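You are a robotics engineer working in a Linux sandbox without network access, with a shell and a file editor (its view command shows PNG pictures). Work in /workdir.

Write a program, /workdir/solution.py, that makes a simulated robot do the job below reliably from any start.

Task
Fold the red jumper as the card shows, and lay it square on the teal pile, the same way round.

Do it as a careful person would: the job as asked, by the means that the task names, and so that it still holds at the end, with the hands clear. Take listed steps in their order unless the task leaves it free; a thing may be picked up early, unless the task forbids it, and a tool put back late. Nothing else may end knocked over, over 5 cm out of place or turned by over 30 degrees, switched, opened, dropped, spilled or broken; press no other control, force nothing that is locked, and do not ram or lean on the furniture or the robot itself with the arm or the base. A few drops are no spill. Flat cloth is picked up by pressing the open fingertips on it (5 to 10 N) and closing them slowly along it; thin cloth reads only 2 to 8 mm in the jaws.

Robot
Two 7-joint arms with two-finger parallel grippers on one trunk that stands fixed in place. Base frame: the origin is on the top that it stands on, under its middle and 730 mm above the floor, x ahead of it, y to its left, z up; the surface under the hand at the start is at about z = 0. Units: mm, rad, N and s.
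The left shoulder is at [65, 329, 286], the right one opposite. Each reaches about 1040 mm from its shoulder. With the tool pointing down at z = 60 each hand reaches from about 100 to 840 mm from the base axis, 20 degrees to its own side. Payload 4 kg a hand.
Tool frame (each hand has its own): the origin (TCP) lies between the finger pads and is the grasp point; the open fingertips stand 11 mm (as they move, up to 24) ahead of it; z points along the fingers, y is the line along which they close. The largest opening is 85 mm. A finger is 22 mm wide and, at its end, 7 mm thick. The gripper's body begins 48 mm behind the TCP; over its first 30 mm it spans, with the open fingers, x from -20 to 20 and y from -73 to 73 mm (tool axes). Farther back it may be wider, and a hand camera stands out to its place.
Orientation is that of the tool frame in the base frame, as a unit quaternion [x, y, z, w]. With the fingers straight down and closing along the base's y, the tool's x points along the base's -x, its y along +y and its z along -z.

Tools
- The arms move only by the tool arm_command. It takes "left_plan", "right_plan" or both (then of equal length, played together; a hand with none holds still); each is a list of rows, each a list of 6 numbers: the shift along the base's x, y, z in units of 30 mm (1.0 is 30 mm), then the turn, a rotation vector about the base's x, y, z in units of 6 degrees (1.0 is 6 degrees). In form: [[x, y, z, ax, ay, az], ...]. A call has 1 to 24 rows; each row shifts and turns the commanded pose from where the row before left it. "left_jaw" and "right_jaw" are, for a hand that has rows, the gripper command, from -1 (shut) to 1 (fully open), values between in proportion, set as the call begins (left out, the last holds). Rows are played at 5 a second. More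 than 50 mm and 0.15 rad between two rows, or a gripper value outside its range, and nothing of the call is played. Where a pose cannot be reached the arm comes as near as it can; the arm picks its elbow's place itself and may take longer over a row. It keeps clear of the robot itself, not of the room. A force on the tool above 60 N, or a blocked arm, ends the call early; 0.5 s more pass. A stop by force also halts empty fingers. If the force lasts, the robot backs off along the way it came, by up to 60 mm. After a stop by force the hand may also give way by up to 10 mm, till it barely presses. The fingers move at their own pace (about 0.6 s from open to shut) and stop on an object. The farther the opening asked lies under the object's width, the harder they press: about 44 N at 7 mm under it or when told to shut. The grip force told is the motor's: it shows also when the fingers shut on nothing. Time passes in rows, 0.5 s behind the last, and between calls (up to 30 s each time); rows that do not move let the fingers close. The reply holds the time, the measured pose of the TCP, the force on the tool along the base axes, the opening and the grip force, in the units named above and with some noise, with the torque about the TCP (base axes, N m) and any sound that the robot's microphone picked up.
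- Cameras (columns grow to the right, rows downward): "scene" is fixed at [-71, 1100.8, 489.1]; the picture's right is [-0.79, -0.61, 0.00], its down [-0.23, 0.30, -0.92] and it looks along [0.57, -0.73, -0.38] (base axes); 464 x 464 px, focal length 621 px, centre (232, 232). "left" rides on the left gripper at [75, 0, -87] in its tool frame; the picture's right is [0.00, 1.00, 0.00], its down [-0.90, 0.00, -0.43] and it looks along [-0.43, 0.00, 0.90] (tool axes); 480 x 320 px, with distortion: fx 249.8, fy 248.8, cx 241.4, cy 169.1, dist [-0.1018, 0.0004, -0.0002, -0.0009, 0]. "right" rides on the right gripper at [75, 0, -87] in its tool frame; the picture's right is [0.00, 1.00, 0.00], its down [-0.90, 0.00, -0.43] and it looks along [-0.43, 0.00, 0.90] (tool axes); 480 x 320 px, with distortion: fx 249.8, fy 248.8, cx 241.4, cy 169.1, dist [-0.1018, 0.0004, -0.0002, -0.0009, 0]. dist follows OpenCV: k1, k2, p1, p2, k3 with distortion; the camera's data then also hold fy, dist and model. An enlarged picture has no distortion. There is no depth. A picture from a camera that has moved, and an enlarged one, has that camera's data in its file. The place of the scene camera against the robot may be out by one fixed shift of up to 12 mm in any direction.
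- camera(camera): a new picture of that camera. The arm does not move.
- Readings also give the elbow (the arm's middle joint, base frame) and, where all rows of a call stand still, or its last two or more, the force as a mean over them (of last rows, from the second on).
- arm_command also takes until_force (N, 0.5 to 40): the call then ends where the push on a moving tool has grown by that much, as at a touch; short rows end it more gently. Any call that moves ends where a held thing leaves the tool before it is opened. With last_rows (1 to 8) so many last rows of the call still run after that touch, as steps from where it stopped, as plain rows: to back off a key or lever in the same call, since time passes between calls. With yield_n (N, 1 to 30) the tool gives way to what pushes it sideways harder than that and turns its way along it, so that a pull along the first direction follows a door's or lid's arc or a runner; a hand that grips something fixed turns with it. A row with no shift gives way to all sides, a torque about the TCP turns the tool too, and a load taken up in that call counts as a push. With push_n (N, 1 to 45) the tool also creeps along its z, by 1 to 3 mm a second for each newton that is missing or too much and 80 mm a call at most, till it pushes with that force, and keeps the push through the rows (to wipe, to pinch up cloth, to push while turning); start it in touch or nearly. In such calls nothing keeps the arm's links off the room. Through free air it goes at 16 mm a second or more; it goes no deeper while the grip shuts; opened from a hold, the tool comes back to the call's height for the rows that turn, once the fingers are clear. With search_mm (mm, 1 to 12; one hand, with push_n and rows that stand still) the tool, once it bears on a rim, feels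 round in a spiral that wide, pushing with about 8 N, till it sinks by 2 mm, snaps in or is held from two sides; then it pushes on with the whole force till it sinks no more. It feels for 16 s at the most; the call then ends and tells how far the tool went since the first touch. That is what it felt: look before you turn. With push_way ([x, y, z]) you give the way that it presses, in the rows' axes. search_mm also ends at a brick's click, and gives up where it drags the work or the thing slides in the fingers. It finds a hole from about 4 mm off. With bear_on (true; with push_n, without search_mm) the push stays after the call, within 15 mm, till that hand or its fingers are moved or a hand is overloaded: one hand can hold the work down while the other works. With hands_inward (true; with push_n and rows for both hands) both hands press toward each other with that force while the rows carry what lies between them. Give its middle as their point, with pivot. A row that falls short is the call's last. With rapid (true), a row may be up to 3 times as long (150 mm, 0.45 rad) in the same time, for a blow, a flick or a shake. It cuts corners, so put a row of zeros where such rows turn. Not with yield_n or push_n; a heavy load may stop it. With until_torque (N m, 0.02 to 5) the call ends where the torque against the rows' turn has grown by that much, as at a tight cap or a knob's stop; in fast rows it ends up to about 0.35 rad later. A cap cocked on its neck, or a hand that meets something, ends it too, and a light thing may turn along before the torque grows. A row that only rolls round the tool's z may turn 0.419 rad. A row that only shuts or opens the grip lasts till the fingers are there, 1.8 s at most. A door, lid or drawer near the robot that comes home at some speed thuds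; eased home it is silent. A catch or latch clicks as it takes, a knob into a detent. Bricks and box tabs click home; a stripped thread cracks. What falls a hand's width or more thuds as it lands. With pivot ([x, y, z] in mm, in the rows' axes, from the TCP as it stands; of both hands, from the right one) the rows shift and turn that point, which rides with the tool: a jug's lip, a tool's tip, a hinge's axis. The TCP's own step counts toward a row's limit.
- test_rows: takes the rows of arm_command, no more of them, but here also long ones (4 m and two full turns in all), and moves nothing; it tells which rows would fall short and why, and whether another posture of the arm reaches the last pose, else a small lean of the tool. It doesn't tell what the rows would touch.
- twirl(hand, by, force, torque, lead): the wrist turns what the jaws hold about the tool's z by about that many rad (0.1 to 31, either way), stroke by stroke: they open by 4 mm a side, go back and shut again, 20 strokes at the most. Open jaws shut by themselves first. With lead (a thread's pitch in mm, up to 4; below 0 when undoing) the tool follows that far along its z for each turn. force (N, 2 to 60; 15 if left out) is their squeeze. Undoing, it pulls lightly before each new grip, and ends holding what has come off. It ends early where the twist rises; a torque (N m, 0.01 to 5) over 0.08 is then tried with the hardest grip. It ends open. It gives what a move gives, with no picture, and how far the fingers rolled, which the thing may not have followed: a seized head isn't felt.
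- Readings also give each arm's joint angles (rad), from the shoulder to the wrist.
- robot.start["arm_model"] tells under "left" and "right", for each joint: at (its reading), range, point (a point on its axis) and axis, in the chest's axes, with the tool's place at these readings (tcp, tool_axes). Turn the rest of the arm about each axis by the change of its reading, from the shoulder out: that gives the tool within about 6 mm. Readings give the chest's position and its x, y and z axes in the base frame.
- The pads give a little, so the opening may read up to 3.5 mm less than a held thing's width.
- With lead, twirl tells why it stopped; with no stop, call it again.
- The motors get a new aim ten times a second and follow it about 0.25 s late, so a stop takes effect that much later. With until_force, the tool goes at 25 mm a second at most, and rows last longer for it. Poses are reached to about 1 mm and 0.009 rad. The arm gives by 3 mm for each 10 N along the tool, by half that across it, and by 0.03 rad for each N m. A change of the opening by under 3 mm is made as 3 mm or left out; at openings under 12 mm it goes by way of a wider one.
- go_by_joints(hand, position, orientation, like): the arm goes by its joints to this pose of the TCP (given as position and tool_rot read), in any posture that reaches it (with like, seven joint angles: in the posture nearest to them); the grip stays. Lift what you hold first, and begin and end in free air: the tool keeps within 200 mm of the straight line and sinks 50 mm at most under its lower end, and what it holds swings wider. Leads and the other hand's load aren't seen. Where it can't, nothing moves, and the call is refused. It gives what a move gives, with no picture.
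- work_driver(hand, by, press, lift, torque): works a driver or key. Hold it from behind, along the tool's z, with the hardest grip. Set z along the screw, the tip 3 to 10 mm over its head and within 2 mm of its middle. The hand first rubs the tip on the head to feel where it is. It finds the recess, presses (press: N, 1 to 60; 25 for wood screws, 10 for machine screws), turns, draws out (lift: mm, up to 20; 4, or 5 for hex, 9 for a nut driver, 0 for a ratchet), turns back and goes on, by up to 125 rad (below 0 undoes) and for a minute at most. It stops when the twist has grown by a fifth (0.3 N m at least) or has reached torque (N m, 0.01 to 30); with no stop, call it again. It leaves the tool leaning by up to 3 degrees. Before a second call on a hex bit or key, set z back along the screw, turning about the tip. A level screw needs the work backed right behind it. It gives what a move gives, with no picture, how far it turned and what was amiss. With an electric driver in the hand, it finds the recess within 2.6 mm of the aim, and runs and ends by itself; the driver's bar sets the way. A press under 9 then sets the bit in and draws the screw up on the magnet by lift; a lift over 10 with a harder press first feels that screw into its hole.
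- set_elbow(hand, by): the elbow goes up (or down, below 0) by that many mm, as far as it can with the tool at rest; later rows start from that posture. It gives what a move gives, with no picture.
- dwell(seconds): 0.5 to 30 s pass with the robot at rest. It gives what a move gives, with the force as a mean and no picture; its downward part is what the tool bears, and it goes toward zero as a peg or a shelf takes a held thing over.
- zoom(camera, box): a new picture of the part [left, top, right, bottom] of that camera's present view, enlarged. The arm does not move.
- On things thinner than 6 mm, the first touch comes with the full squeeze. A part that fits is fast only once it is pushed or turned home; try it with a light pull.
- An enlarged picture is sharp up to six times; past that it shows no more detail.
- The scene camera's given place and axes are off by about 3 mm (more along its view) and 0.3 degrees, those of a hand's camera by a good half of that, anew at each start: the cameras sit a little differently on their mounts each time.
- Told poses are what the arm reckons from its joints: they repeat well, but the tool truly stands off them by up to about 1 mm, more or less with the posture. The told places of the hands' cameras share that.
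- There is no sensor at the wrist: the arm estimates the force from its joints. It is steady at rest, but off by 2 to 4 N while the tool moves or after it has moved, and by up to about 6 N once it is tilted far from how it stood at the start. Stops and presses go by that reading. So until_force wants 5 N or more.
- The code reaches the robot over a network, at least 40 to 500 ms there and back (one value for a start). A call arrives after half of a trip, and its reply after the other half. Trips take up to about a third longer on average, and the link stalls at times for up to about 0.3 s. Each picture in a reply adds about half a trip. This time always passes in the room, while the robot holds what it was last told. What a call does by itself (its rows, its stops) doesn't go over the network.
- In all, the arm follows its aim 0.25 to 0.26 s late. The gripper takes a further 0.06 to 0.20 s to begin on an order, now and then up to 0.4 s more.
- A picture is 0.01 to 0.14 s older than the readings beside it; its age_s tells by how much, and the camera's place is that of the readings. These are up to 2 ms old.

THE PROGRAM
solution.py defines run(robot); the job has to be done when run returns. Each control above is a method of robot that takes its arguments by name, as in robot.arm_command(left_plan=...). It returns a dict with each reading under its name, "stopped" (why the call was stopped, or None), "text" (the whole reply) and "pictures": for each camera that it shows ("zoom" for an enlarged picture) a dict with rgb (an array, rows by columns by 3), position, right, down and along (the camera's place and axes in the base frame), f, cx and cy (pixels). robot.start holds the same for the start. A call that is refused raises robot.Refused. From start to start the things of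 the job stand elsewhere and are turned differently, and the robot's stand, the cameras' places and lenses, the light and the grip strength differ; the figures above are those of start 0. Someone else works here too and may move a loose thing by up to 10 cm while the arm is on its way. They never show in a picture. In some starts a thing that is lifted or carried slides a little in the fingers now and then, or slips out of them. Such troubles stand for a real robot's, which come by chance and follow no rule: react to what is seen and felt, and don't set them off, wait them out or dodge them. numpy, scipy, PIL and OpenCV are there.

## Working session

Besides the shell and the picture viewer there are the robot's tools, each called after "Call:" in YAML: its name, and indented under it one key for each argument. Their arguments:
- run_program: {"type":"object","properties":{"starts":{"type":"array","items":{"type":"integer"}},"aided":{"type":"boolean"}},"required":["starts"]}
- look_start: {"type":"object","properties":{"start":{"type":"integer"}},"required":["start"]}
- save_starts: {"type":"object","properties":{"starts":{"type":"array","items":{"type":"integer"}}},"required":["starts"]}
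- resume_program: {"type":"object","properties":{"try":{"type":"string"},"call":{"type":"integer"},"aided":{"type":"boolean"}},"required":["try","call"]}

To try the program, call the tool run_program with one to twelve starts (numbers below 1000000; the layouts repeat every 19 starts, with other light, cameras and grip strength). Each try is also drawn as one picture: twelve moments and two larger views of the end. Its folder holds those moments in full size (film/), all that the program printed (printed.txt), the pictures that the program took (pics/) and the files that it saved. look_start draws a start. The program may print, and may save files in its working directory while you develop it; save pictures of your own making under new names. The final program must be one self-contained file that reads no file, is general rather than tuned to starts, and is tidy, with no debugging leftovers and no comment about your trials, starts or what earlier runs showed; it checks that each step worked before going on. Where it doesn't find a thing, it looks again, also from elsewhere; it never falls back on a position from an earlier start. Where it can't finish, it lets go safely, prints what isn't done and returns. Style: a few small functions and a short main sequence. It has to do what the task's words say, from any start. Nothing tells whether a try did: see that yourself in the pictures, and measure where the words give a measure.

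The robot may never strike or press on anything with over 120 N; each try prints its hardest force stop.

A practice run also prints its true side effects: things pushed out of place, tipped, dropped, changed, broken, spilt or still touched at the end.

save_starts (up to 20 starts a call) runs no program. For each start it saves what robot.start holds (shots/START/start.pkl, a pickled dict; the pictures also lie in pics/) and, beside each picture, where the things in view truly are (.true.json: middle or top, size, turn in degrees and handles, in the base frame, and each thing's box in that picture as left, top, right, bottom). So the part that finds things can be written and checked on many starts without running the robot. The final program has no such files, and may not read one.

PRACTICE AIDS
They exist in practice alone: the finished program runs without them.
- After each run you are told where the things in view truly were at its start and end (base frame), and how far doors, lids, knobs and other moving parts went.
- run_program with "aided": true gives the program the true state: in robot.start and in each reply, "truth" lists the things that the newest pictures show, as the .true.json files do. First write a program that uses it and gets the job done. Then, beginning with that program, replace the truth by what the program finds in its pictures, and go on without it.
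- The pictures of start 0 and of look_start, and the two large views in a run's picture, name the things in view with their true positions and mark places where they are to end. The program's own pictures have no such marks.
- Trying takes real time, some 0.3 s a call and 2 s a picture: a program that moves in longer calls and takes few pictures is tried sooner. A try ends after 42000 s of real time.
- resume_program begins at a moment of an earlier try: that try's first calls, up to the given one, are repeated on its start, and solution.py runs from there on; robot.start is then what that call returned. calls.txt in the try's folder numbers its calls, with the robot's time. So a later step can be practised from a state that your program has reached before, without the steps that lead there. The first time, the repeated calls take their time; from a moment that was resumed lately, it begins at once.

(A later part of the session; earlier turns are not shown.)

View /workdir/my/m.png

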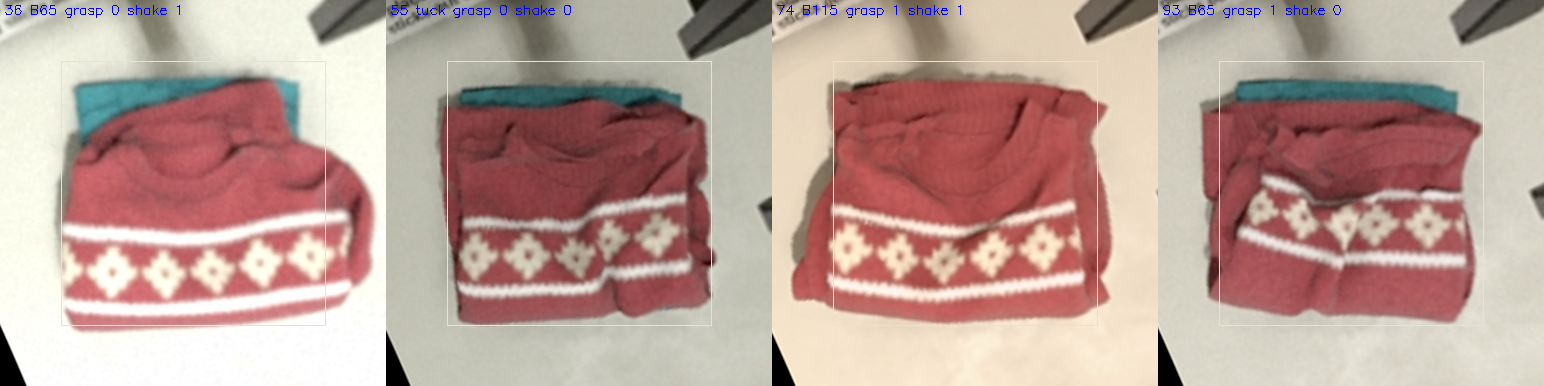

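View /workdir/my/m1.png

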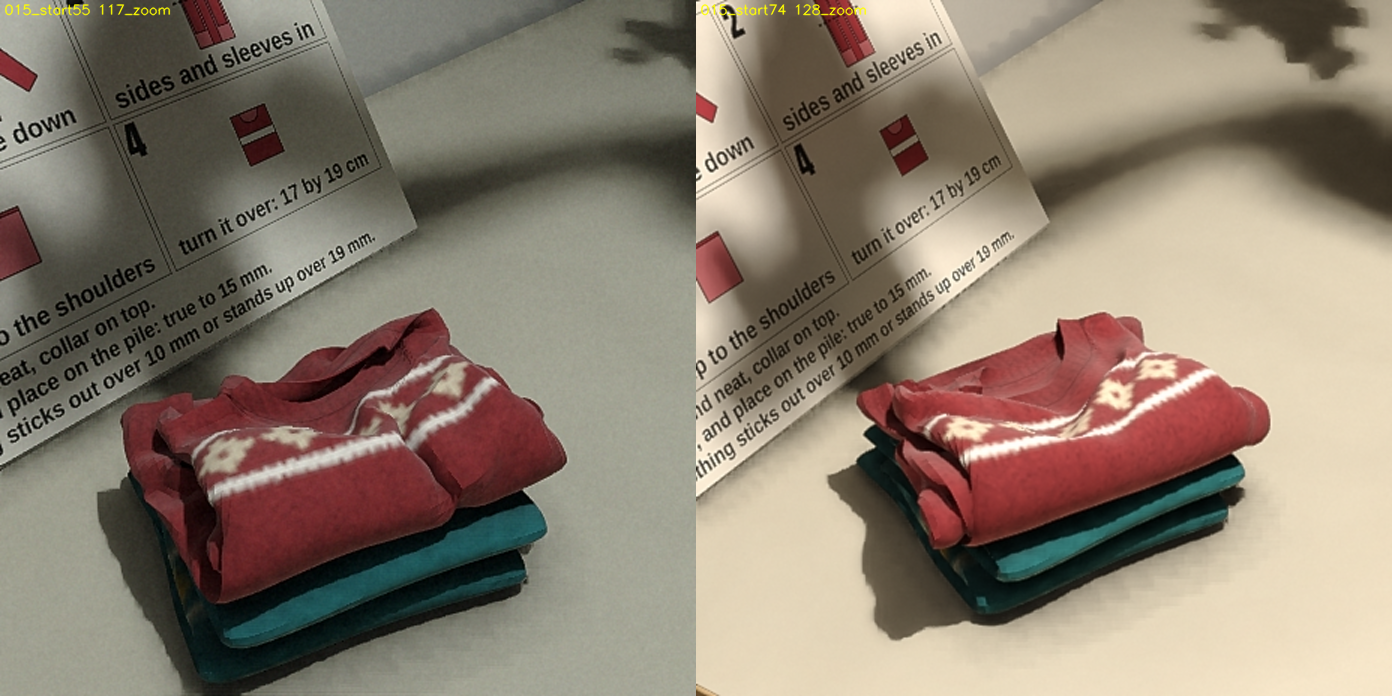

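```bash
cd /workdir && cat lib.py && cat lib2.py
```

```text
import os, time, pickle, numpy as np, cv2
from scipy.spatial.transform import Rotation as Rot
HANDS=('left','right')
SIDE={'left':1,'right':-1}
START=int(os.getcwd().split('start')[-1].split('_')[0]) if 'start' in os.getcwd() else -1
def P(x,y,z,heading=0.,lx=0.,ly=0.):
    return np.array([x,y,z,heading,lx,ly],float)
def unit(a): return np.array([np.cos(np.radians(a)),np.sin(np.radians(a))])
def ang(v): return np.degrees(np.arctan2(v[1],v[0]))
def wrap(a,period=360): return (a+period/2)%period-period/2
def rot_of(p):
    return Rot.from_rotvec([p[5],-p[4],0],degrees=True)*Rot.from_euler('z',p[3],degrees=True)*Rot.from_quat([1,0,0,0])
def azimuth(h,p): return ang([p[0]-60,p[1]-330*SIDE[h]])
def tip(w):
    """how far the fingertips stand ahead of the TCP at opening w"""
    return np.interp(w,[0,20,40,60,75,85],[24,23.6,21.9,18.4,14.5,11])
class Bot:
    def __init__(s, robot):
        s.r = robot; s.s = robot.start; s.t0 = time.time(); s.n=0
        if 'left_position' not in s.s: s.s = robot.dwell(seconds=0.5)
    def pos(s, h): return np.array(s.s[h + '_position'], float)
    def width(s,h): return s.s[h+'_width']
    def pose(s,h):
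        R=Rot.from_quat(s.s[h + '_tool_rot']); z=R.apply([0,0,1]); p=s.pos(h)
        n=np.hypot(z[0],z[1]); lean=z[:2]/max(n,1e-9)*np.degrees(np.arctan2(n,-z[2]))
        x=(Rot.from_rotvec([lean[1],-lean[0],0],degrees=True).inv()*R).apply([1,0,0])
        guess=azimuth(h,p)-SIDE[h]*np.degrees(s.s[h+'_joint angles'][6])
        return np.array([*p,guess+wrap(ang(x)-guess),*lean])
    def move(s, left=None, right=None, step=45, turn=8, jaw=None, **kw):
        ways = {h: np.vstack([s.pose(h),np.array(w,float).reshape(-1,6)]) for h, w in (('left', left), ('right', right)) if w is not None}
        n=np.max([np.maximum(np.linalg.norm(np.diff(w[:,:3],axis=0),axis=1)/step,np.linalg.norm(np.diff(w[:,3:],axis=0),axis=1)/turn) for w in ways.values()],axis=0)
        n=np.maximum(1,np.ceil(n-1e-6)).astype(int)
        rows={}
        for h,w in ways.items():
            pts=np.vstack([w[:1]]+[np.linspace(a,b,k+1)[1:] for a,b,k in zip(w,w[1:],n)])
            Rs=[rot_of(p) for p in pts]
            rows[h]=[[*map(float,(b[:3]-a[:3])/30),*map(float,(B*A.inv()).as_rotvec(degrees=True)/6)] for a,b,A,B in zip(pts,pts[1:],Rs,Rs[1:])]
        N = int(sum(n)); parts = -(-N // 24); size = -(-N // parts)
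        for i in range(0, N, size):
            a = {h + '_plan': rows[h][i:i + size] for h in rows}
            if jaw is not None:
                for h in rows:
                    j = jaw.get(h) if isinstance(jaw, dict) else jaw
                    if j is not None: a[h + '_jaw'] = float(j) / 42.5 - 1
            s.s = s.r.arm_command(**a, **kw)
            if s.s['stopped']:
                print('   stopped:', s.s['stopped']); break
        return s.s
    def hold(s, hands, n=1, jaw=None, **kw):
        a = {}
        for h in hands:
            a[h + '_plan'] = [[0.] * 6] * n
            if jaw is not None: a[h + '_jaw'] = float(jaw) / 42.5 - 1
        s.s = s.r.arm_command(**a, **kw)
        if s.s['stopped']: print('   stopped:', s.s['stopped'])
        return s.s
    def joints(s, h, p):
        az=np.radians(azimuth(h,p)); k=SIDE[h]
        like=[-k*az,0.2,0,1.7,0,1.3,k*(az-np.radians(p[3]))]
        s.s = s.r.go_by_joints(hand=h, position=[float(x) for x in p[:3]], orientation=[float(x) for x in rot_of(p).as_quat()], like=[float(x) for x in like])
    def log(s, tag=''):
        r = s.s
        print(f"[{tag}] t={r['time_s']} real={time.time()-s.t0:.0f}", *[f"{h[0]}:{s.pose(h).round(0).astype(int).tolist()} F{r[h+'_wrist_force']} w{r[h+'_width']}" for h in HANDS], flush=True)
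    def logq(s):
        for h in HANDS: print('    ', h, s.s[h + '_joint angles'], s.s[h + '_elbow'])
    def truth(s,quiet=False):
        for t in s.s.get('truth', []):
            if t['name'] == 'red jumper':
                if not quiet: print('    truth', *[f"{k}={np.array(t[k]).astype(int).tolist()}" for k in ('centre', 'own_corners', 'neck', 'top_z') if k in t],t.get('lies_open'))
                return t
    def pic(s, cam):
        r = s.r.camera(camera=cam)
        if 'truth' in r: s.s['truth'] = r['truth']
        return r['pictures'][cam]
    def zoom(s, cam, box):
        return s.r.zoom(camera=cam, box=[int(x) for x in box])['pictures']['zoom']

from vis import project, rays, ground
import builtins
_log=open('log.txt','a') if START>=0 else None
def print(*a,**k):
    builtins.print(*a,file=_log,flush=True)
RES=2.0; X0,X1,Y0,Y1=40,780,-640,860
GX,GY=np.meshgrid(np.arange(X0,X1,RES),np.arange(Y0,Y1,RES),indexing='ij')
def redness(p):
    rgb=cv2.GaussianBlur(p['rgb'].astype(np.float32),(0,0),0.7)
    rgb=rgb/np.median(rgb[:190].reshape(-1,3),axis=0)*150
    return (rgb[...,0]-rgb[...,1])/(rgb.sum(-1)+25)
def warp(p,im,z=4,fill=0):
    uv=project(p,np.dstack([GX,GY,GX*0+z])).astype(np.float32)
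    return cv2.remap(im,uv[...,0],uv[...,1],cv2.INTER_LINEAR,borderValue=fill)
def red_map(pics,z=4):
    m=np.any([warp(p,redness(p),z)>0.17 for p in pics],axis=0).astype(np.uint8)
    m=cv2.morphologyEx(m,cv2.MORPH_CLOSE,np.ones((5,5),np.uint8))
    n,lab,st,_=cv2.connectedComponentsWithStats(m)
    return lab==1+np.argmax(st[1:,4])
def red_points(pics,z=4):
    m=red_map(pics,z); return np.c_[GX[m],GY[m]]

class Frame:
    def __init__(s,o,a): s.o=np.array(o,float); s.a=a; s.R=np.array([unit(a),unit(a+90)])
    def w(s,u,v): return s.o+np.array([u,v])@s.R
    def loc(s,p): return (np.asarray(p)[...,:2]-s.o)@s.R.T
def hull_points(pics,z=4):
    m=np.min([warp(p,redness(p),z,1.0) for p in pics],axis=0)>0.17
    seen=np.any([warp(p,redness(p),z,0)>0.17 for p in pics],axis=0)
    m=cv2.morphologyEx((m&seen).astype(np.uint8),cv2.MORPH_CLOSE,np.ones((3,3),np.uint8))
    n,lab,st,_=cv2.connectedComponentsWithStats(m); m=lab==1+np.argmax(st[1:,4])
    return np.c_[GX[m],GY[m]]
def edge(q,axis,sign,lo,hi):
    """median outer limit of points along axis, over the band lo..hi of the other axis"""
    o=q[:,1-axis]; r=[(sign*q[(o>=a)&(o<a+4),axis]).max() for a in np.arange(min(lo,hi),max(lo,hi),4) if ((o>=a)&(o<a+4)).any()]
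    return sign*(np.median(r)+0.7) if r else np.nan
def tips(xy,z,heading,lean=(0,0),W=0):
    """TCP pose that puts the middle between the fingertips at xy, z"""
    p=P(xy[0],xy[1],z,heading,*lean); p[:3]-=tip(W)*rot_of(p).apply([0,0,1]); return p
def pinch_pose(xy,inward,heading,W,tilt=0,side=(0,0),z=0.):
    lean=tilt*unit(inward)+np.array(side)
    return tips(xy,z+(W/2+7)*np.sin(np.radians(abs(tilt)))+11*np.sin(np.radians(np.hypot(*side))),heading,lean,W)
"""Poses are those of the shut fingertips: x, y, z, heading, lean x, lean y."""
from lib import *
import lib
TIP=24.; HAND=334.
def axis(p):
    n=np.radians(np.hypot(p[4],p[5])); s=np.sinc(n/np.pi)*np.pi/180
    return np.array([p[4]*s,p[5]*s,-np.cos(n)])
def wrist(p): return p[:3]-HAND*axis(p)
def shoulder(h): return np.array([60,330*SIDE[h],286.])
def at(xy,z,heading,lean=(0,0)): return P(xy[0],xy[1],z,heading,*lean)
class Arms(Bot):
    wall=745.
    last={}
    def pose(s,h):
        p=Bot.pose(s,h); p[:3]+=TIP*axis(p)
        if h in s.last: p[3]=s.last[h]+wrap(p[3]-s.last[h])
        return p
    def ease(s,h,p,far=715):
        p=p.copy(); out=unit(azimuth(h,p))
        for _ in range(400):
            w=wrist(p); d=np.linalg.norm(w-shoulder(h))
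            if h=='right' and w[0]<min(235,60+w[1]): p[4]-=0.5
            elif d>far: p[4:]+=0.5*out
            elif d<262: p[4:]-=0.5*out
            elif w[2]>545 and w[0]>s.wall-250-70: p[4]+=0.5
            else: break
        return p
    def rows(s,goals,step,turn,far):
        ways={h:np.vstack([s.pose(h),g]) for h,g in goals.items()}
        n=len(next(iter(ways.values()))); t=np.linspace(0,n-1,(n-1)*24+1)
        dense={}
        for h,w in ways.items():
            d=np.array([np.interp(t,range(n),c) for c in w.T]).T
            d[1:]=[s.ease(h,p,far) for p in d[1:]]
            d[:,:3]-=TIP*np.array([axis(p) for p in d]); dense[h]=d
            assert np.isfinite(d).all() and d[1:,0].max()<s.wall-62,'bad pose'
        cost=np.max([np.maximum(np.linalg.norm(np.diff(d[:,:3],axis=0),axis=1)/step,np.linalg.norm(np.diff(d[:,3:],axis=0),axis=1)/turn) for d in dense.values()],axis=0)
        c=np.r_[0,np.cumsum(cost+1e-6)]; knots=c[::24]
        ticks=np.r_[0,np.concatenate([np.linspace(a,b,int(np.ceil(b-a))+1)[1:] for a,b in zip(knots,knots[1:])])]
        return {h:np.array([np.interp(ticks,c,x) for x in d.T]).T for h,d in dense.items()}
    def move(s,left=None,right=None,step=48,turn=8,jaw=None,far=715,**kw):
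        goals={h:np.array(w,float).reshape(-1,6) for h,w in (('left',left),('right',right)) if w is not None}
        pts=s.rows(goals,step,turn,far); N=len(next(iter(pts.values())))-1; parts=-(-N//24); size=-(-N//parts)
        for i in range(0,N,size):
            a={}
            for h,p in pts.items():
                p=p[i:i+size+1]; R=[rot_of(x) for x in p]
                a[h+'_plan']=[[*map(float,(v[:3]-u[:3])/30),*map(float,(B*A.inv()).as_rotvec(degrees=True)/6)] for u,v,A,B in zip(p,p[1:],R,R[1:])]
                j=jaw.get(h) if isinstance(jaw,dict) else jaw
                if j is not None: a[h+'_jaw']=float(j)/42.5-1
            s.s=s.r.arm_command(**a,**kw)
            for h,p in pts.items(): s.last[h]=p[min(i+size,N),3]
            short=[f'{k}: {v}' for k,v in s.s.items() if 'out of reach' in k]
            miss=max(np.linalg.norm(s.pos(h)-p[min(i+size,N),:3]) for h,p in pts.items())
            if s.s['stopped'] or short or miss>15:
                print('   TROUBLE',s.s['stopped'],short,'miss',round(miss)); s.log('trouble'); s.logq()
                if miss>15: print(s.s['text']); raise RuntimeError('move failed')
        return s.s
    def joints(s,h,p):
        p=p.copy(); w=wrist(p)-shoulder(h); k=SIDE[h]; az=np.arctan2(w[1],w[0]); d=np.linalg.norm(w)
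        j2=np.pi/2-np.arcsin(w[2]/d)-np.arccos((421**2+d*d-314**2)/(2*421*d)); j4=np.arccos((d*d-421**2-314**2)/(2*421*314))
        s.last[h]=p[3]; like=[-k*az,j2,0,j4,0,np.pi-j2-j4,k*(az-np.radians(p[3]))]
        s.s=s.r.go_by_joints(hand=h,position=[float(x) for x in p[:3]-TIP*axis(p)],orientation=[float(x) for x in rot_of(p).as_quat()],like=[float(x) for x in like])
    def tidy(s):
        for h in HANDS:
            q=s.s[h+'_joint angles']
            if abs(q[2])>0.45:
                s.joints(h,s.pose(h)); print('    tidy',h,q,'->',s.s[h+'_joint angles'])
def halves(pics,yc=0,z=6):
    """red silhouette, each half of the table from the camera above it"""
    m=np.where(GY>yc,warp(pics[0],redness(pics[0]),z),warp(pics[1],redness(pics[1]),z))>0.17
    m=cv2.morphologyEx(m.astype(np.uint8),cv2.MORPH_CLOSE,np.ones((3,3),np.uint8))
    n,lab,st,_=cv2.connectedComponentsWithStats(m); m=lab==1+np.argmax(st[1:,4])
    return np.c_[GX[m],GY[m]]
def grip(xy,inward,heading,W,tilt=0,side=(0,0),z=0.):
    lean=tilt*unit(inward)+np.array(side)
    p=at(xy,z+(W/2+7)*np.sin(np.radians(abs(tilt)))+11*np.sin(np.radians(np.hypot(*side))),heading,lean)
    p[:3]+=(TIP-tip(W))*axis(p); return p
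def arc(src,dst,z1,rise,h0,h1,lean0,lean1,n=6):
    out=[]
    for f in np.linspace(0,1,n+1)[1:]:
        c=(1-np.cos(np.pi*f))/2
        out.append(at(src+(dst-src)*c,z1*c+rise*np.sin(np.pi*f),h0+(h1-h0)*f,np.array(lean0)*(1-c)+np.array(lean1)*c))
    return out
def body_frame(pts,F):
    for _ in range(2):
        q=F.loc(pts); a,c=edge(q,0,1,-95,-35),edge(q,0,1,35,95); u=(a+c)/2
        low=(edge(q,1,1,u-30,u-8)+edge(q,1,-1,u-30,u-8))/2; high=(edge(q,1,1,u-120,u-90)+edge(q,1,-1,u-120,u-90))/2
        turn=0.5*np.degrees(np.arctan2(a-c,130))+0.5*np.degrees(np.arctan2(low-high,86))
        hem=F.w(u,low); F=Frame(hem-355*unit(F.a+turn),F.a+turn)
    return F
def look(b,tag,yc=0,x=390):
    W={}
    for h in HANDS:
        p=b.pose(h); k=SIDE[h]; up=p.copy(); up[2]=max(p[2],100)
        W[h]=[up,P(np.clip(p[0],300,420),yc+k*max(k*(p[1]-yc),130),max(p[2],170),90*k),P(x,yc+130*k,380,90*k,0,6*k)]
    b.move(**W,jaw=40); b.log(tag); b.tidy()
    pics=[b.pic('left'), b.pic('right')]; b.truth(); return pics
def down(b,G,W):
    b.move(**{h:[P(G[h][0],G[h][1],min(b.pose(h)[2],150),*G[h][3:]),G[h]+P(0,0,50)] for h in G},jaw=W)
    b.move(**G,step=25,far=732); b.log('down')
def pinch(b,G,W=40,shift=None):
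    down(b,G,W)
    if shift is None: b.hold(list(G),1,jaw=0)
    else: b.move(**{h:[G[h]+P(*shift,0),G[h]+P(*shift,1)] for h in G},jaw=0,step=12,far=732)
    b.log('shut'); b.truth()
def release(b,hands,W=30):
    b.hold(hands,1,jaw=W); b.log('open')
def widths(q,us): return ' '.join(f'{u}:{edge(q,1,1,u-8,u+8):.0f}/{edge(q,1,-1,u-8,u+8):.0f}' for u in us)+f' ends {q[:,0].min():.0f} {q[:,0].max():.0f}'

def runs(q,u0,u1,v=0):
    """left and right limits of the unbroken stretch of cloth round v, over u0..u1"""
    out=[]
    for a in np.arange(u0,u1,4):
        x=np.sort(q[(q[:,0]>=a)&(q[:,0]<a+4),1])
        if len(x)<5: continue
        parts=np.split(x,np.where(np.diff(x)>4)[0]+1); p=min(parts,key=lambda p:abs(p-v).min()); out.append((p[-1]+0.7,p[0]-0.7))
    return np.median(out,axis=0)
def held(xy,z,a,heading,side=0,roll=0):
    """tips at xy,z; the tool points by side toward +v of a frame turned by a, then all is rolled so that it points by roll toward +u"""
    R=Rot.from_euler('z',a,degrees=True)*Rot.from_euler('y',-roll,degrees=True)*rot_of(P(0,0,0,heading,0,side))
    t=R.apply([0,0,1]); n=np.hypot(t[0],t[1]); lean=t[:2]/max(n,1e-9)*np.degrees(np.arctan2(n,-t[2]))
    x=(Rot.from_rotvec([lean[1],-lean[0],0],degrees=True).inv()*R).apply([1,0,0])
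    return at(xy,z,a+heading+wrap(ang(x)-a-heading),lean)
```

```bash
cd /workdir && cat solution.py && cat vis.py && ls my runs | head -200
```

```text
import sys; sys.path.insert(0,'/workdir')
from lib2 import *
def hung_frame(pts,yc):
    F=Frame((pts[abs(pts[:,1]-yc)<70,0].min(),yc),0)
    for _ in range(2):
        q=F.loc(pts); u=edge(q,0,1,-80,80); l,r=runs(q,u-16,u-6)
        if l-r>272: l,r=(l,l-254) if abs(l)<abs(r) else (r+254,r)
        F=Frame(F.o,F.a+np.degrees(np.arctan2((l+r)/2,u)))
    return F,u
def shut(b,G,shift):
    b.move(**{h:[G[h]+P(*shift[h],0),G[h]+P(*shift[h],1)] for h in G},jaw=0,step=12,far=732); b.log('shut')
def run(robot):
    b=Arms(robot); t=b.truth(); V=((START-17)//19)%12
    method=['B115','B65','tuck'][V%3]; gv=V//3; shake=V%2; print('variant',method,'grasp',gv,'shake',shake)
    oc=np.array(t['own_corners']); c=np.array(t['centre'])
    b.joints('right',P(380,-100,200,0)); b.joints('left',P(400,300,200,0))
    G={}; H={'left':90,'right':-90}
    for h,q in zip(HANDS,oc[:2]):
        d=(q-c)[:2]; d/=np.linalg.norm(d); G[h]=grip(q[:2]-12*d,0,ang(d),30,z=1)
    pinch(b,G,30)
    def both(*way,hd=H,**kw):
        b.move(left=[P(x,s,z,hd['left']) for x,s,z in way],right=[P(x,-s,z,hd['right']) for x,s,z in way],**kw)
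    b.move(left=[G['left']+P(-20,0,100),P(400,330,200,90),P(330,335,330,90)],right=[G['right']+P(-30,-30,100),P(400,-100,200,-60),P(330,-335,330,-90)]); b.log('up')
    both((215,335,310),(220,335,270),(290,335,185),(400,320,72),(490,285,16)); b.log('laid')
    release(b,HANDS,40)
    pts=halves(look(b,'look1',x=340)); mid=np.median(pts[:,1]); pts=pts[abs(pts[:,1]-mid)<180]
    hem={h:pts[np.argmax(pts@[-1,0.6*SIDE[h]])] for h in HANDS}; print('hem',hem)
    G={h:grip(hem[h]+[10,-16*SIDE[h]],0,90*SIDE[h],36,z=1) for h in HANDS}
    pinch(b,G,36)
    s=np.linalg.norm(G['left'][:2]-G['right'][:2])/2; x0=(G['left'][0]+G['right'][0])/2
    both((x0+40,s,96),(x0+150,s,165),(x0+250,s,120),(x0+300,s,25)); b.log('flipped')
    release(b,HANDS,36)
    q=halves(look(b,'look2')); top=edge(q,0,-1,-110,-90)/2+edge(q,0,-1,90,110)/2; vc=runs(q,top+150,top+190).mean(); s=132; print('top',top,'vc',vc)
    G={h:grip((edge(q,0,-1,vc+SIDE[h]*(s-8),vc+SIDE[h]*(s+8))+13,vc+SIDE[h]*s),0,0,28,z=1) for h in HANDS}
    pinch(b,G,28)
    def hang(way,**kw): b.move(**{h:[P(x,s*SIDE[h],z,0,l,-8*SIDE[h]) for x,z,l in way] for h in HANDS},**kw)
    hang([(370,150,0),(440,385,25),(540,410,45)])
    if shake: hang([(540,375,45),(540,420,45)]*3)
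    hang([(645,385,56),(645,335,56),(510,185,25),(395,75,-10),(315,10,-25)]); b.log('laid')
    release(b,HANDS,28)
    pts=halves(look(b,'look3',x=420)); F,end=hung_frame(pts,0); q=F.loc(pts); print('frame',F.o,F.a,widths(q,(55,100,160,220,280,end-15)))
    if method!='tuck':
        G={}; way={}; v1=int(method[1:])
        for h in HANDS:
            k=SIDE[h]; z=q[(k*q[:,1]>np.interp(q[:,0],[200,360],[160,142]))&(q[:,0]>220)]
            if len(z)<20: continue
            u=np.percentile(z[:,0],99); outer=edge(z,1,k,u-25,u-8); cuff=np.array([u-9,outer-18*k]); root=np.array([50,155*k]); L=np.linalg.norm(cuff-root)-4; print('cuff',h,cuff,L)
            G[h]=grip(F.w(*cuff),0,F.a+90*k,30,z=1); d=unit(-k*np.degrees(np.arcsin((155-v1)/L))); side=-6*k*unit(F.a+90)
            way[h]=[at(F.w(*(cuff-[12,0])),55,G[h][3]),at(F.w(*(root+0.88*L*d)),85,G[h][3],side),at(F.w(*(root+0.97*L*d)),35,G[h][3],side-20*unit(F.a)),at(F.w(*(root+L*d)),12,G[h][3],side-20*unit(F.a))]
        if G:
            b.move(**{h:P(420,150*SIDE[h],170,90*SIDE[h]) for h in HANDS})
            pinch(b,G,30); b.move(**way,step=35); release(b,list(G),24)
            b.move(**{h:b.pose(h)+P(20,0,30) for h in G})
            q=F.loc(halves(look(b,'lookT',x=420))); print('edges',widths(q,(55,100,160,220,280,end-15)))
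    for k in (1,-1):
        near,far=('left','right') if k>0 else ('right','left')
        inward=F.a-90*k; G={}; way={}; a=26; W=36; ln=90
        for h,u in ((near,58),(far,end-17)):
            e=np.clip(k*runs(q,u-8,u+8)[int(k<0)],115,185 if h==near else 140); side=(-4 if h==near else 0)*unit(F.a)
            G[h]=grip(F.w(u,k*(e-a+W/2)),inward,F.a,W,6,side); r=max(e-a-ln,5); print('side',k,h,'e',e,'r',r)
            way[h]=arc(F.w(u,k*(e-a)),F.w(u,k*(ln-r)),18 if h==near else 12,r+10,F.a,F.a,G[h][4:],-25*unit(inward)+side)
        b.move(**{near:P(G[near][0]+20,G[near][1],170,*G[near][3:]),far:P(520,-k*130,170,F.a)})
        b.move(**{far:P(G[far][0],G[far][1],100,*G[far][3:])})
        down(b,G,W); shut(b,G,{h:unit(inward)*W/2 for h in G})
        b.move(**way,step=30); b.log('folded')
        release(b,HANDS,26)
        b.move(**{h:[b.pose(h)+P(*(22*unit(inward)),14),b.pose(h)+P(*(30*unit(inward)),90)] for h in HANDS})
        b.move(**{far:P(500,-k*160,170,0),near:P(330,k*140,170,0)})
        q=F.loc(halves(look(b,'side',x=420),z=8)); print('edges',widths(q,(30,55,100,160,220,280,end-15)))
    mid0=runs(q,45,65).mean(); mid=runs(q,end-25,end-8).mean()
    G={}; way={}
    for h in HANDS:
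        k=SIDE[h]; z=q[k*(q[:,1]-(mid+mid0)/2)>105]
        if len(z)<120: continue
        root=np.array([60,mid0+10*k]); d=np.linalg.norm(z-root,axis=1); tipp=z[d>d.max()-25].mean(0); back=z[(d>d.max()-70)&(d<d.max()-40)]
        a=ang(tipp-(back.mean(0) if len(back) else root)); L=np.linalg.norm(tipp-root); print('cuff',h,tipp,a,L)
        G[h]=grip(F.w(*tipp),0,F.a+a,34,z=1); a0=ang(tipp-root); a1=np.degrees(np.arcsin((mid+30*k-root[1])/L)); side=-12*k*unit(F.a+90)
        way[h]=[at(F.w(*(root+r*L*unit(a0+(a1-a0)*f))),z,F.a+a*(1-f),side*f) for r,f,z in ((0.92,0,65),(0.76,0.4,135),(0.76,1,135),(0.92,1,60),(0.98,1,18))]
    if G:
        b.move(**{h:P(400,200*SIDE[h],170,60*SIDE[h]) for h in HANDS})
        pinch(b,G,34); b.move(**way,step=35); b.log('tucked'); release(b,list(G),26)
        q=F.loc(halves(look(b,'lookT',x=420),z=8)); print('edges',widths(q,(30,55,100,160,220,280,end-15)))
    top=q[abs(q[:,1]-mid0)<60,0].min()
    a,W=26,36; G={}; way={}
    for h in HANDS:
        k=SIDE[h]; v=mid+62*k; end=edge(q,0,1,v-10,v+10); side=-10*k*unit(F.a+90)
        G[h]=grip(F.w(end-a+W/2,v),F.a+180,F.a+90*k,W,6,side); u1=top+22+a
        way[h]=arc(F.w(end-a,v),F.w(u1,mid0+62*k),26,(end-a-u1)*0.43,G[h][3],G[h][3],G[h][4:],22*unit(F.a)+side,8)
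    b.move(**{h:P(420,130*SIDE[h],160,90*SIDE[h]) for h in HANDS})
    pinch(b,G,W,shift=unit(F.a+180)*W/2)
    b.move(**way,step=35); b.log('hem')
    release(b,HANDS,28)
    b.move(**{h:b.pose(h)+P(*(-25*unit(F.a)),14) for h in HANDS})
    q=F.loc(halves(look(b,'hemmed',x=380),z=14)); print('package',widths(q,(40,80,120,160)))
    a,phi,roll,e=[(42,20,32,1),(42,38,32,1),(32,38,10,1),(32,38,32,-1)][gv]
    W=a+10; s=64; top=q[:,0].min(); end=edge(q,0,1,-40,40); length=end-top
    mid=runs(q,top+45,top+70).mean() if e>0 else runs(q,end-60,end-30).mean()
    G={}; side={'left':-8,'right':phi}; u0={}
    for h in HANDS:
        v=mid+s*SIDE[h]; u0[h]=edge(q,0,-e,v-10,v+10)+e*a
        G[h]=grip(F.w(u0[h]-e*W/2,v),F.a+90-90*e,F.a+90,W,3,side[h]*unit(F.a+90),z=-1)
    b.move(left=P(350,150,170,90),right=P(380,-150,170,0,0,10))
    b.move(right=P(G['right'][0],G['right'][1]-30,130,*G['right'][3:]))
    down(b,G,W); shut(b,G,{h:e*unit(F.a)*(W/2-5) for h in G}); b.logq()
    u=np.mean(list(u0.values())); L=end-u if e>0 else u-top; T=Frame((329,684),-25)
    def carry(way,**kw): b.move(**{h:[held(Frame(o,A).w(0,(s+1)*SIDE[h]),z,A,90,side[h],r) for o,z,A,r in way] for h in HANDS},step=35,turn=6,**kw)
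    carry([(F.w(u+e*du,mid),z,F.a,0) for du,z in ((15,60),(60,125),(95,175),(100,240))]); b.log('lifted'); b.truth()
    t0=-e*98; t1=e*(length/2)-e*(length-L)
    carry([((340,350),250,F.a/2+T.a/2,0),(T.w(0,-60),255,T.a,0),(T.w(t0,0),L+85,T.a,0)]); b.log('over'); b.logq(); b.pic('scene')
    carry([(T.w(t0+f*(t1-t0),0),72+g*(L-15),T.a,-e*roll*min(1.3*f,1)) for f,g in ((0.03,1),(0.3,0.83),(0.62,0.55),(0.88,0.24),(1,0))]); b.log('placed'); b.logq(); b.pic('scene'); b.truth()
    release(b,HANDS,36)
    d=e*unit(T.a); b.move(**{h:[b.pose(h)+P(*(28*d),16),b.pose(h)+P(*(36*d),80)] for h in HANDS},step=30)
    b.move(right=P(380,330,200,70,0,30),left=P(320,740,220,90))
    b.move(left=P(329,650,330,90,0,11),right=P(380,100,200,60,0,20),step=35); b.log('end'); b.pic('left'); pic=b.pic('scene'); b.truth()
    u,v=project(pic,[329,684,60]); b.zoom('scene',np.clip([u-130,v-100,u+130,v+100],0,464))
import json, glob, os, numpy as np, cv2
def load(f):
    j=json.load(open(f[:-4]+'.json')); p={k:(np.array(v) if isinstance(v,list) else v) for k,v in j.items()}
    p['rgb']=cv2.imread(f)[...,::-1].copy(); return p
def project(p, X):
    d=np.asarray(X,float)-p['position']; z=np.maximum(d@p['along'],1e-3)
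    x=d@p['right']/z; y=d@p['down']/z
    if 'dist' in p:
        k1,k2,p1,p2,k3=p['dist']; r=np.minimum(x*x+y*y,2.5); g=1+r*(k1+r*(k2+r*k3))
        x,y=x*g+2*p1*x*y+p2*(r+2*x*x), y*g+p1*(r+2*y*y)+2*p2*x*y
    return np.stack([p['cx']+p['f']*x,p['cy']+p.get('fy',p['f'])*y],-1)
def rays(p, uv):
    K=np.array([[p['f'],0,p['cx']],[0,p.get('fy',p['f']),p['cy']],[0,0,1]])
    n=cv2.undistortPoints(np.asarray(uv,float).reshape(-1,1,2),K,np.array(p.get('dist',np.zeros(5)),float)).reshape(-1,2)
    return n[:,:1]*p['right']+n[:,1:]*p['down']+p['along']
def ground(p,uv,z=0):
    d=rays(p,uv); return p['position']+d*((z-p['position'][2])/d[:,2:])
def ortho(p, x0=50,x1=750,y0=-550,y1=450, z=3, res=1.0, grid=True):
    xs=np.arange(x1,x0,-res); ys=np.arange(y1,y0,-res)
    X=np.stack(np.broadcast_arrays(xs[:,None],ys[None,:],float(z)),-1)
    uv=project(p,X).astype(np.float32)
    im=cv2.remap(p['rgb'],uv[...,0],uv[...,1],cv2.INTER_CUBIC)[...,::-1].copy()
    if grid:
        for x in range(int(np.ceil(x0/100))*100,int(x1),100):
            for y in range(int(np.ceil(y0/100))*100,int(y1),100):
                c=(int((y1-y)/res),int((x1-x)/res)); cv2.drawMarker(im,c,(255,255,0),cv2.MARKER_CROSS,7,1)
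            cv2.putText(im,str(x),(2,int((x1-x)/res)+4),0,0.4,(255,255,0),1)
        for y in range(int(np.ceil(y0/100))*100,int(y1),100): cv2.putText(im,str(y),(int((y1-y)/res)-12,im.shape[0]-4),0,0.4,(255,255,0),1)
    return im
my:
dry.py
final.py
last.py
m.png
m1.png
m2.png
mont.py
scenes0.png
scenes1.png
stage.py
tops.py

runs:
002_start1
003_start0
004_start0
005_start0
006_start0
006_start11
006_start16
006_start5
007_start111
007_start16
007_start35
007_start54
007_start73
007_start92
008_start112
008_start131
008_start150
008_start17
008_start36
008_start55
008_start74
008_start93
009_start112
009_start131
009_start150
009_start169
009_start17
009_start188
009_start207
009_start226
009_start36
009_start55
009_start74
009_start93
010_start226
011_start74
012_start112
012_start131
012_start150
012_start169
012_start17
012_start188
012_start207
012_start226
012_start36
012_start55
012_start74
012_start93
013_start112
013_start131
013_start150
013_start169
013_start17
013_start188
013_start207
013_start226
013_start36
013_start55
013_start74
013_start93
014_start112
014_start131
014_start150
014_start169
014_start17
014_start188
014_start207
014_start226
014_start36
014_start55
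014_start74
014_start93
015_start112
015_start131
015_start150
015_start169
015_start17
015_start188
015_start207
015_start226
015_start36
015_start55
015_start74
015_start93
```

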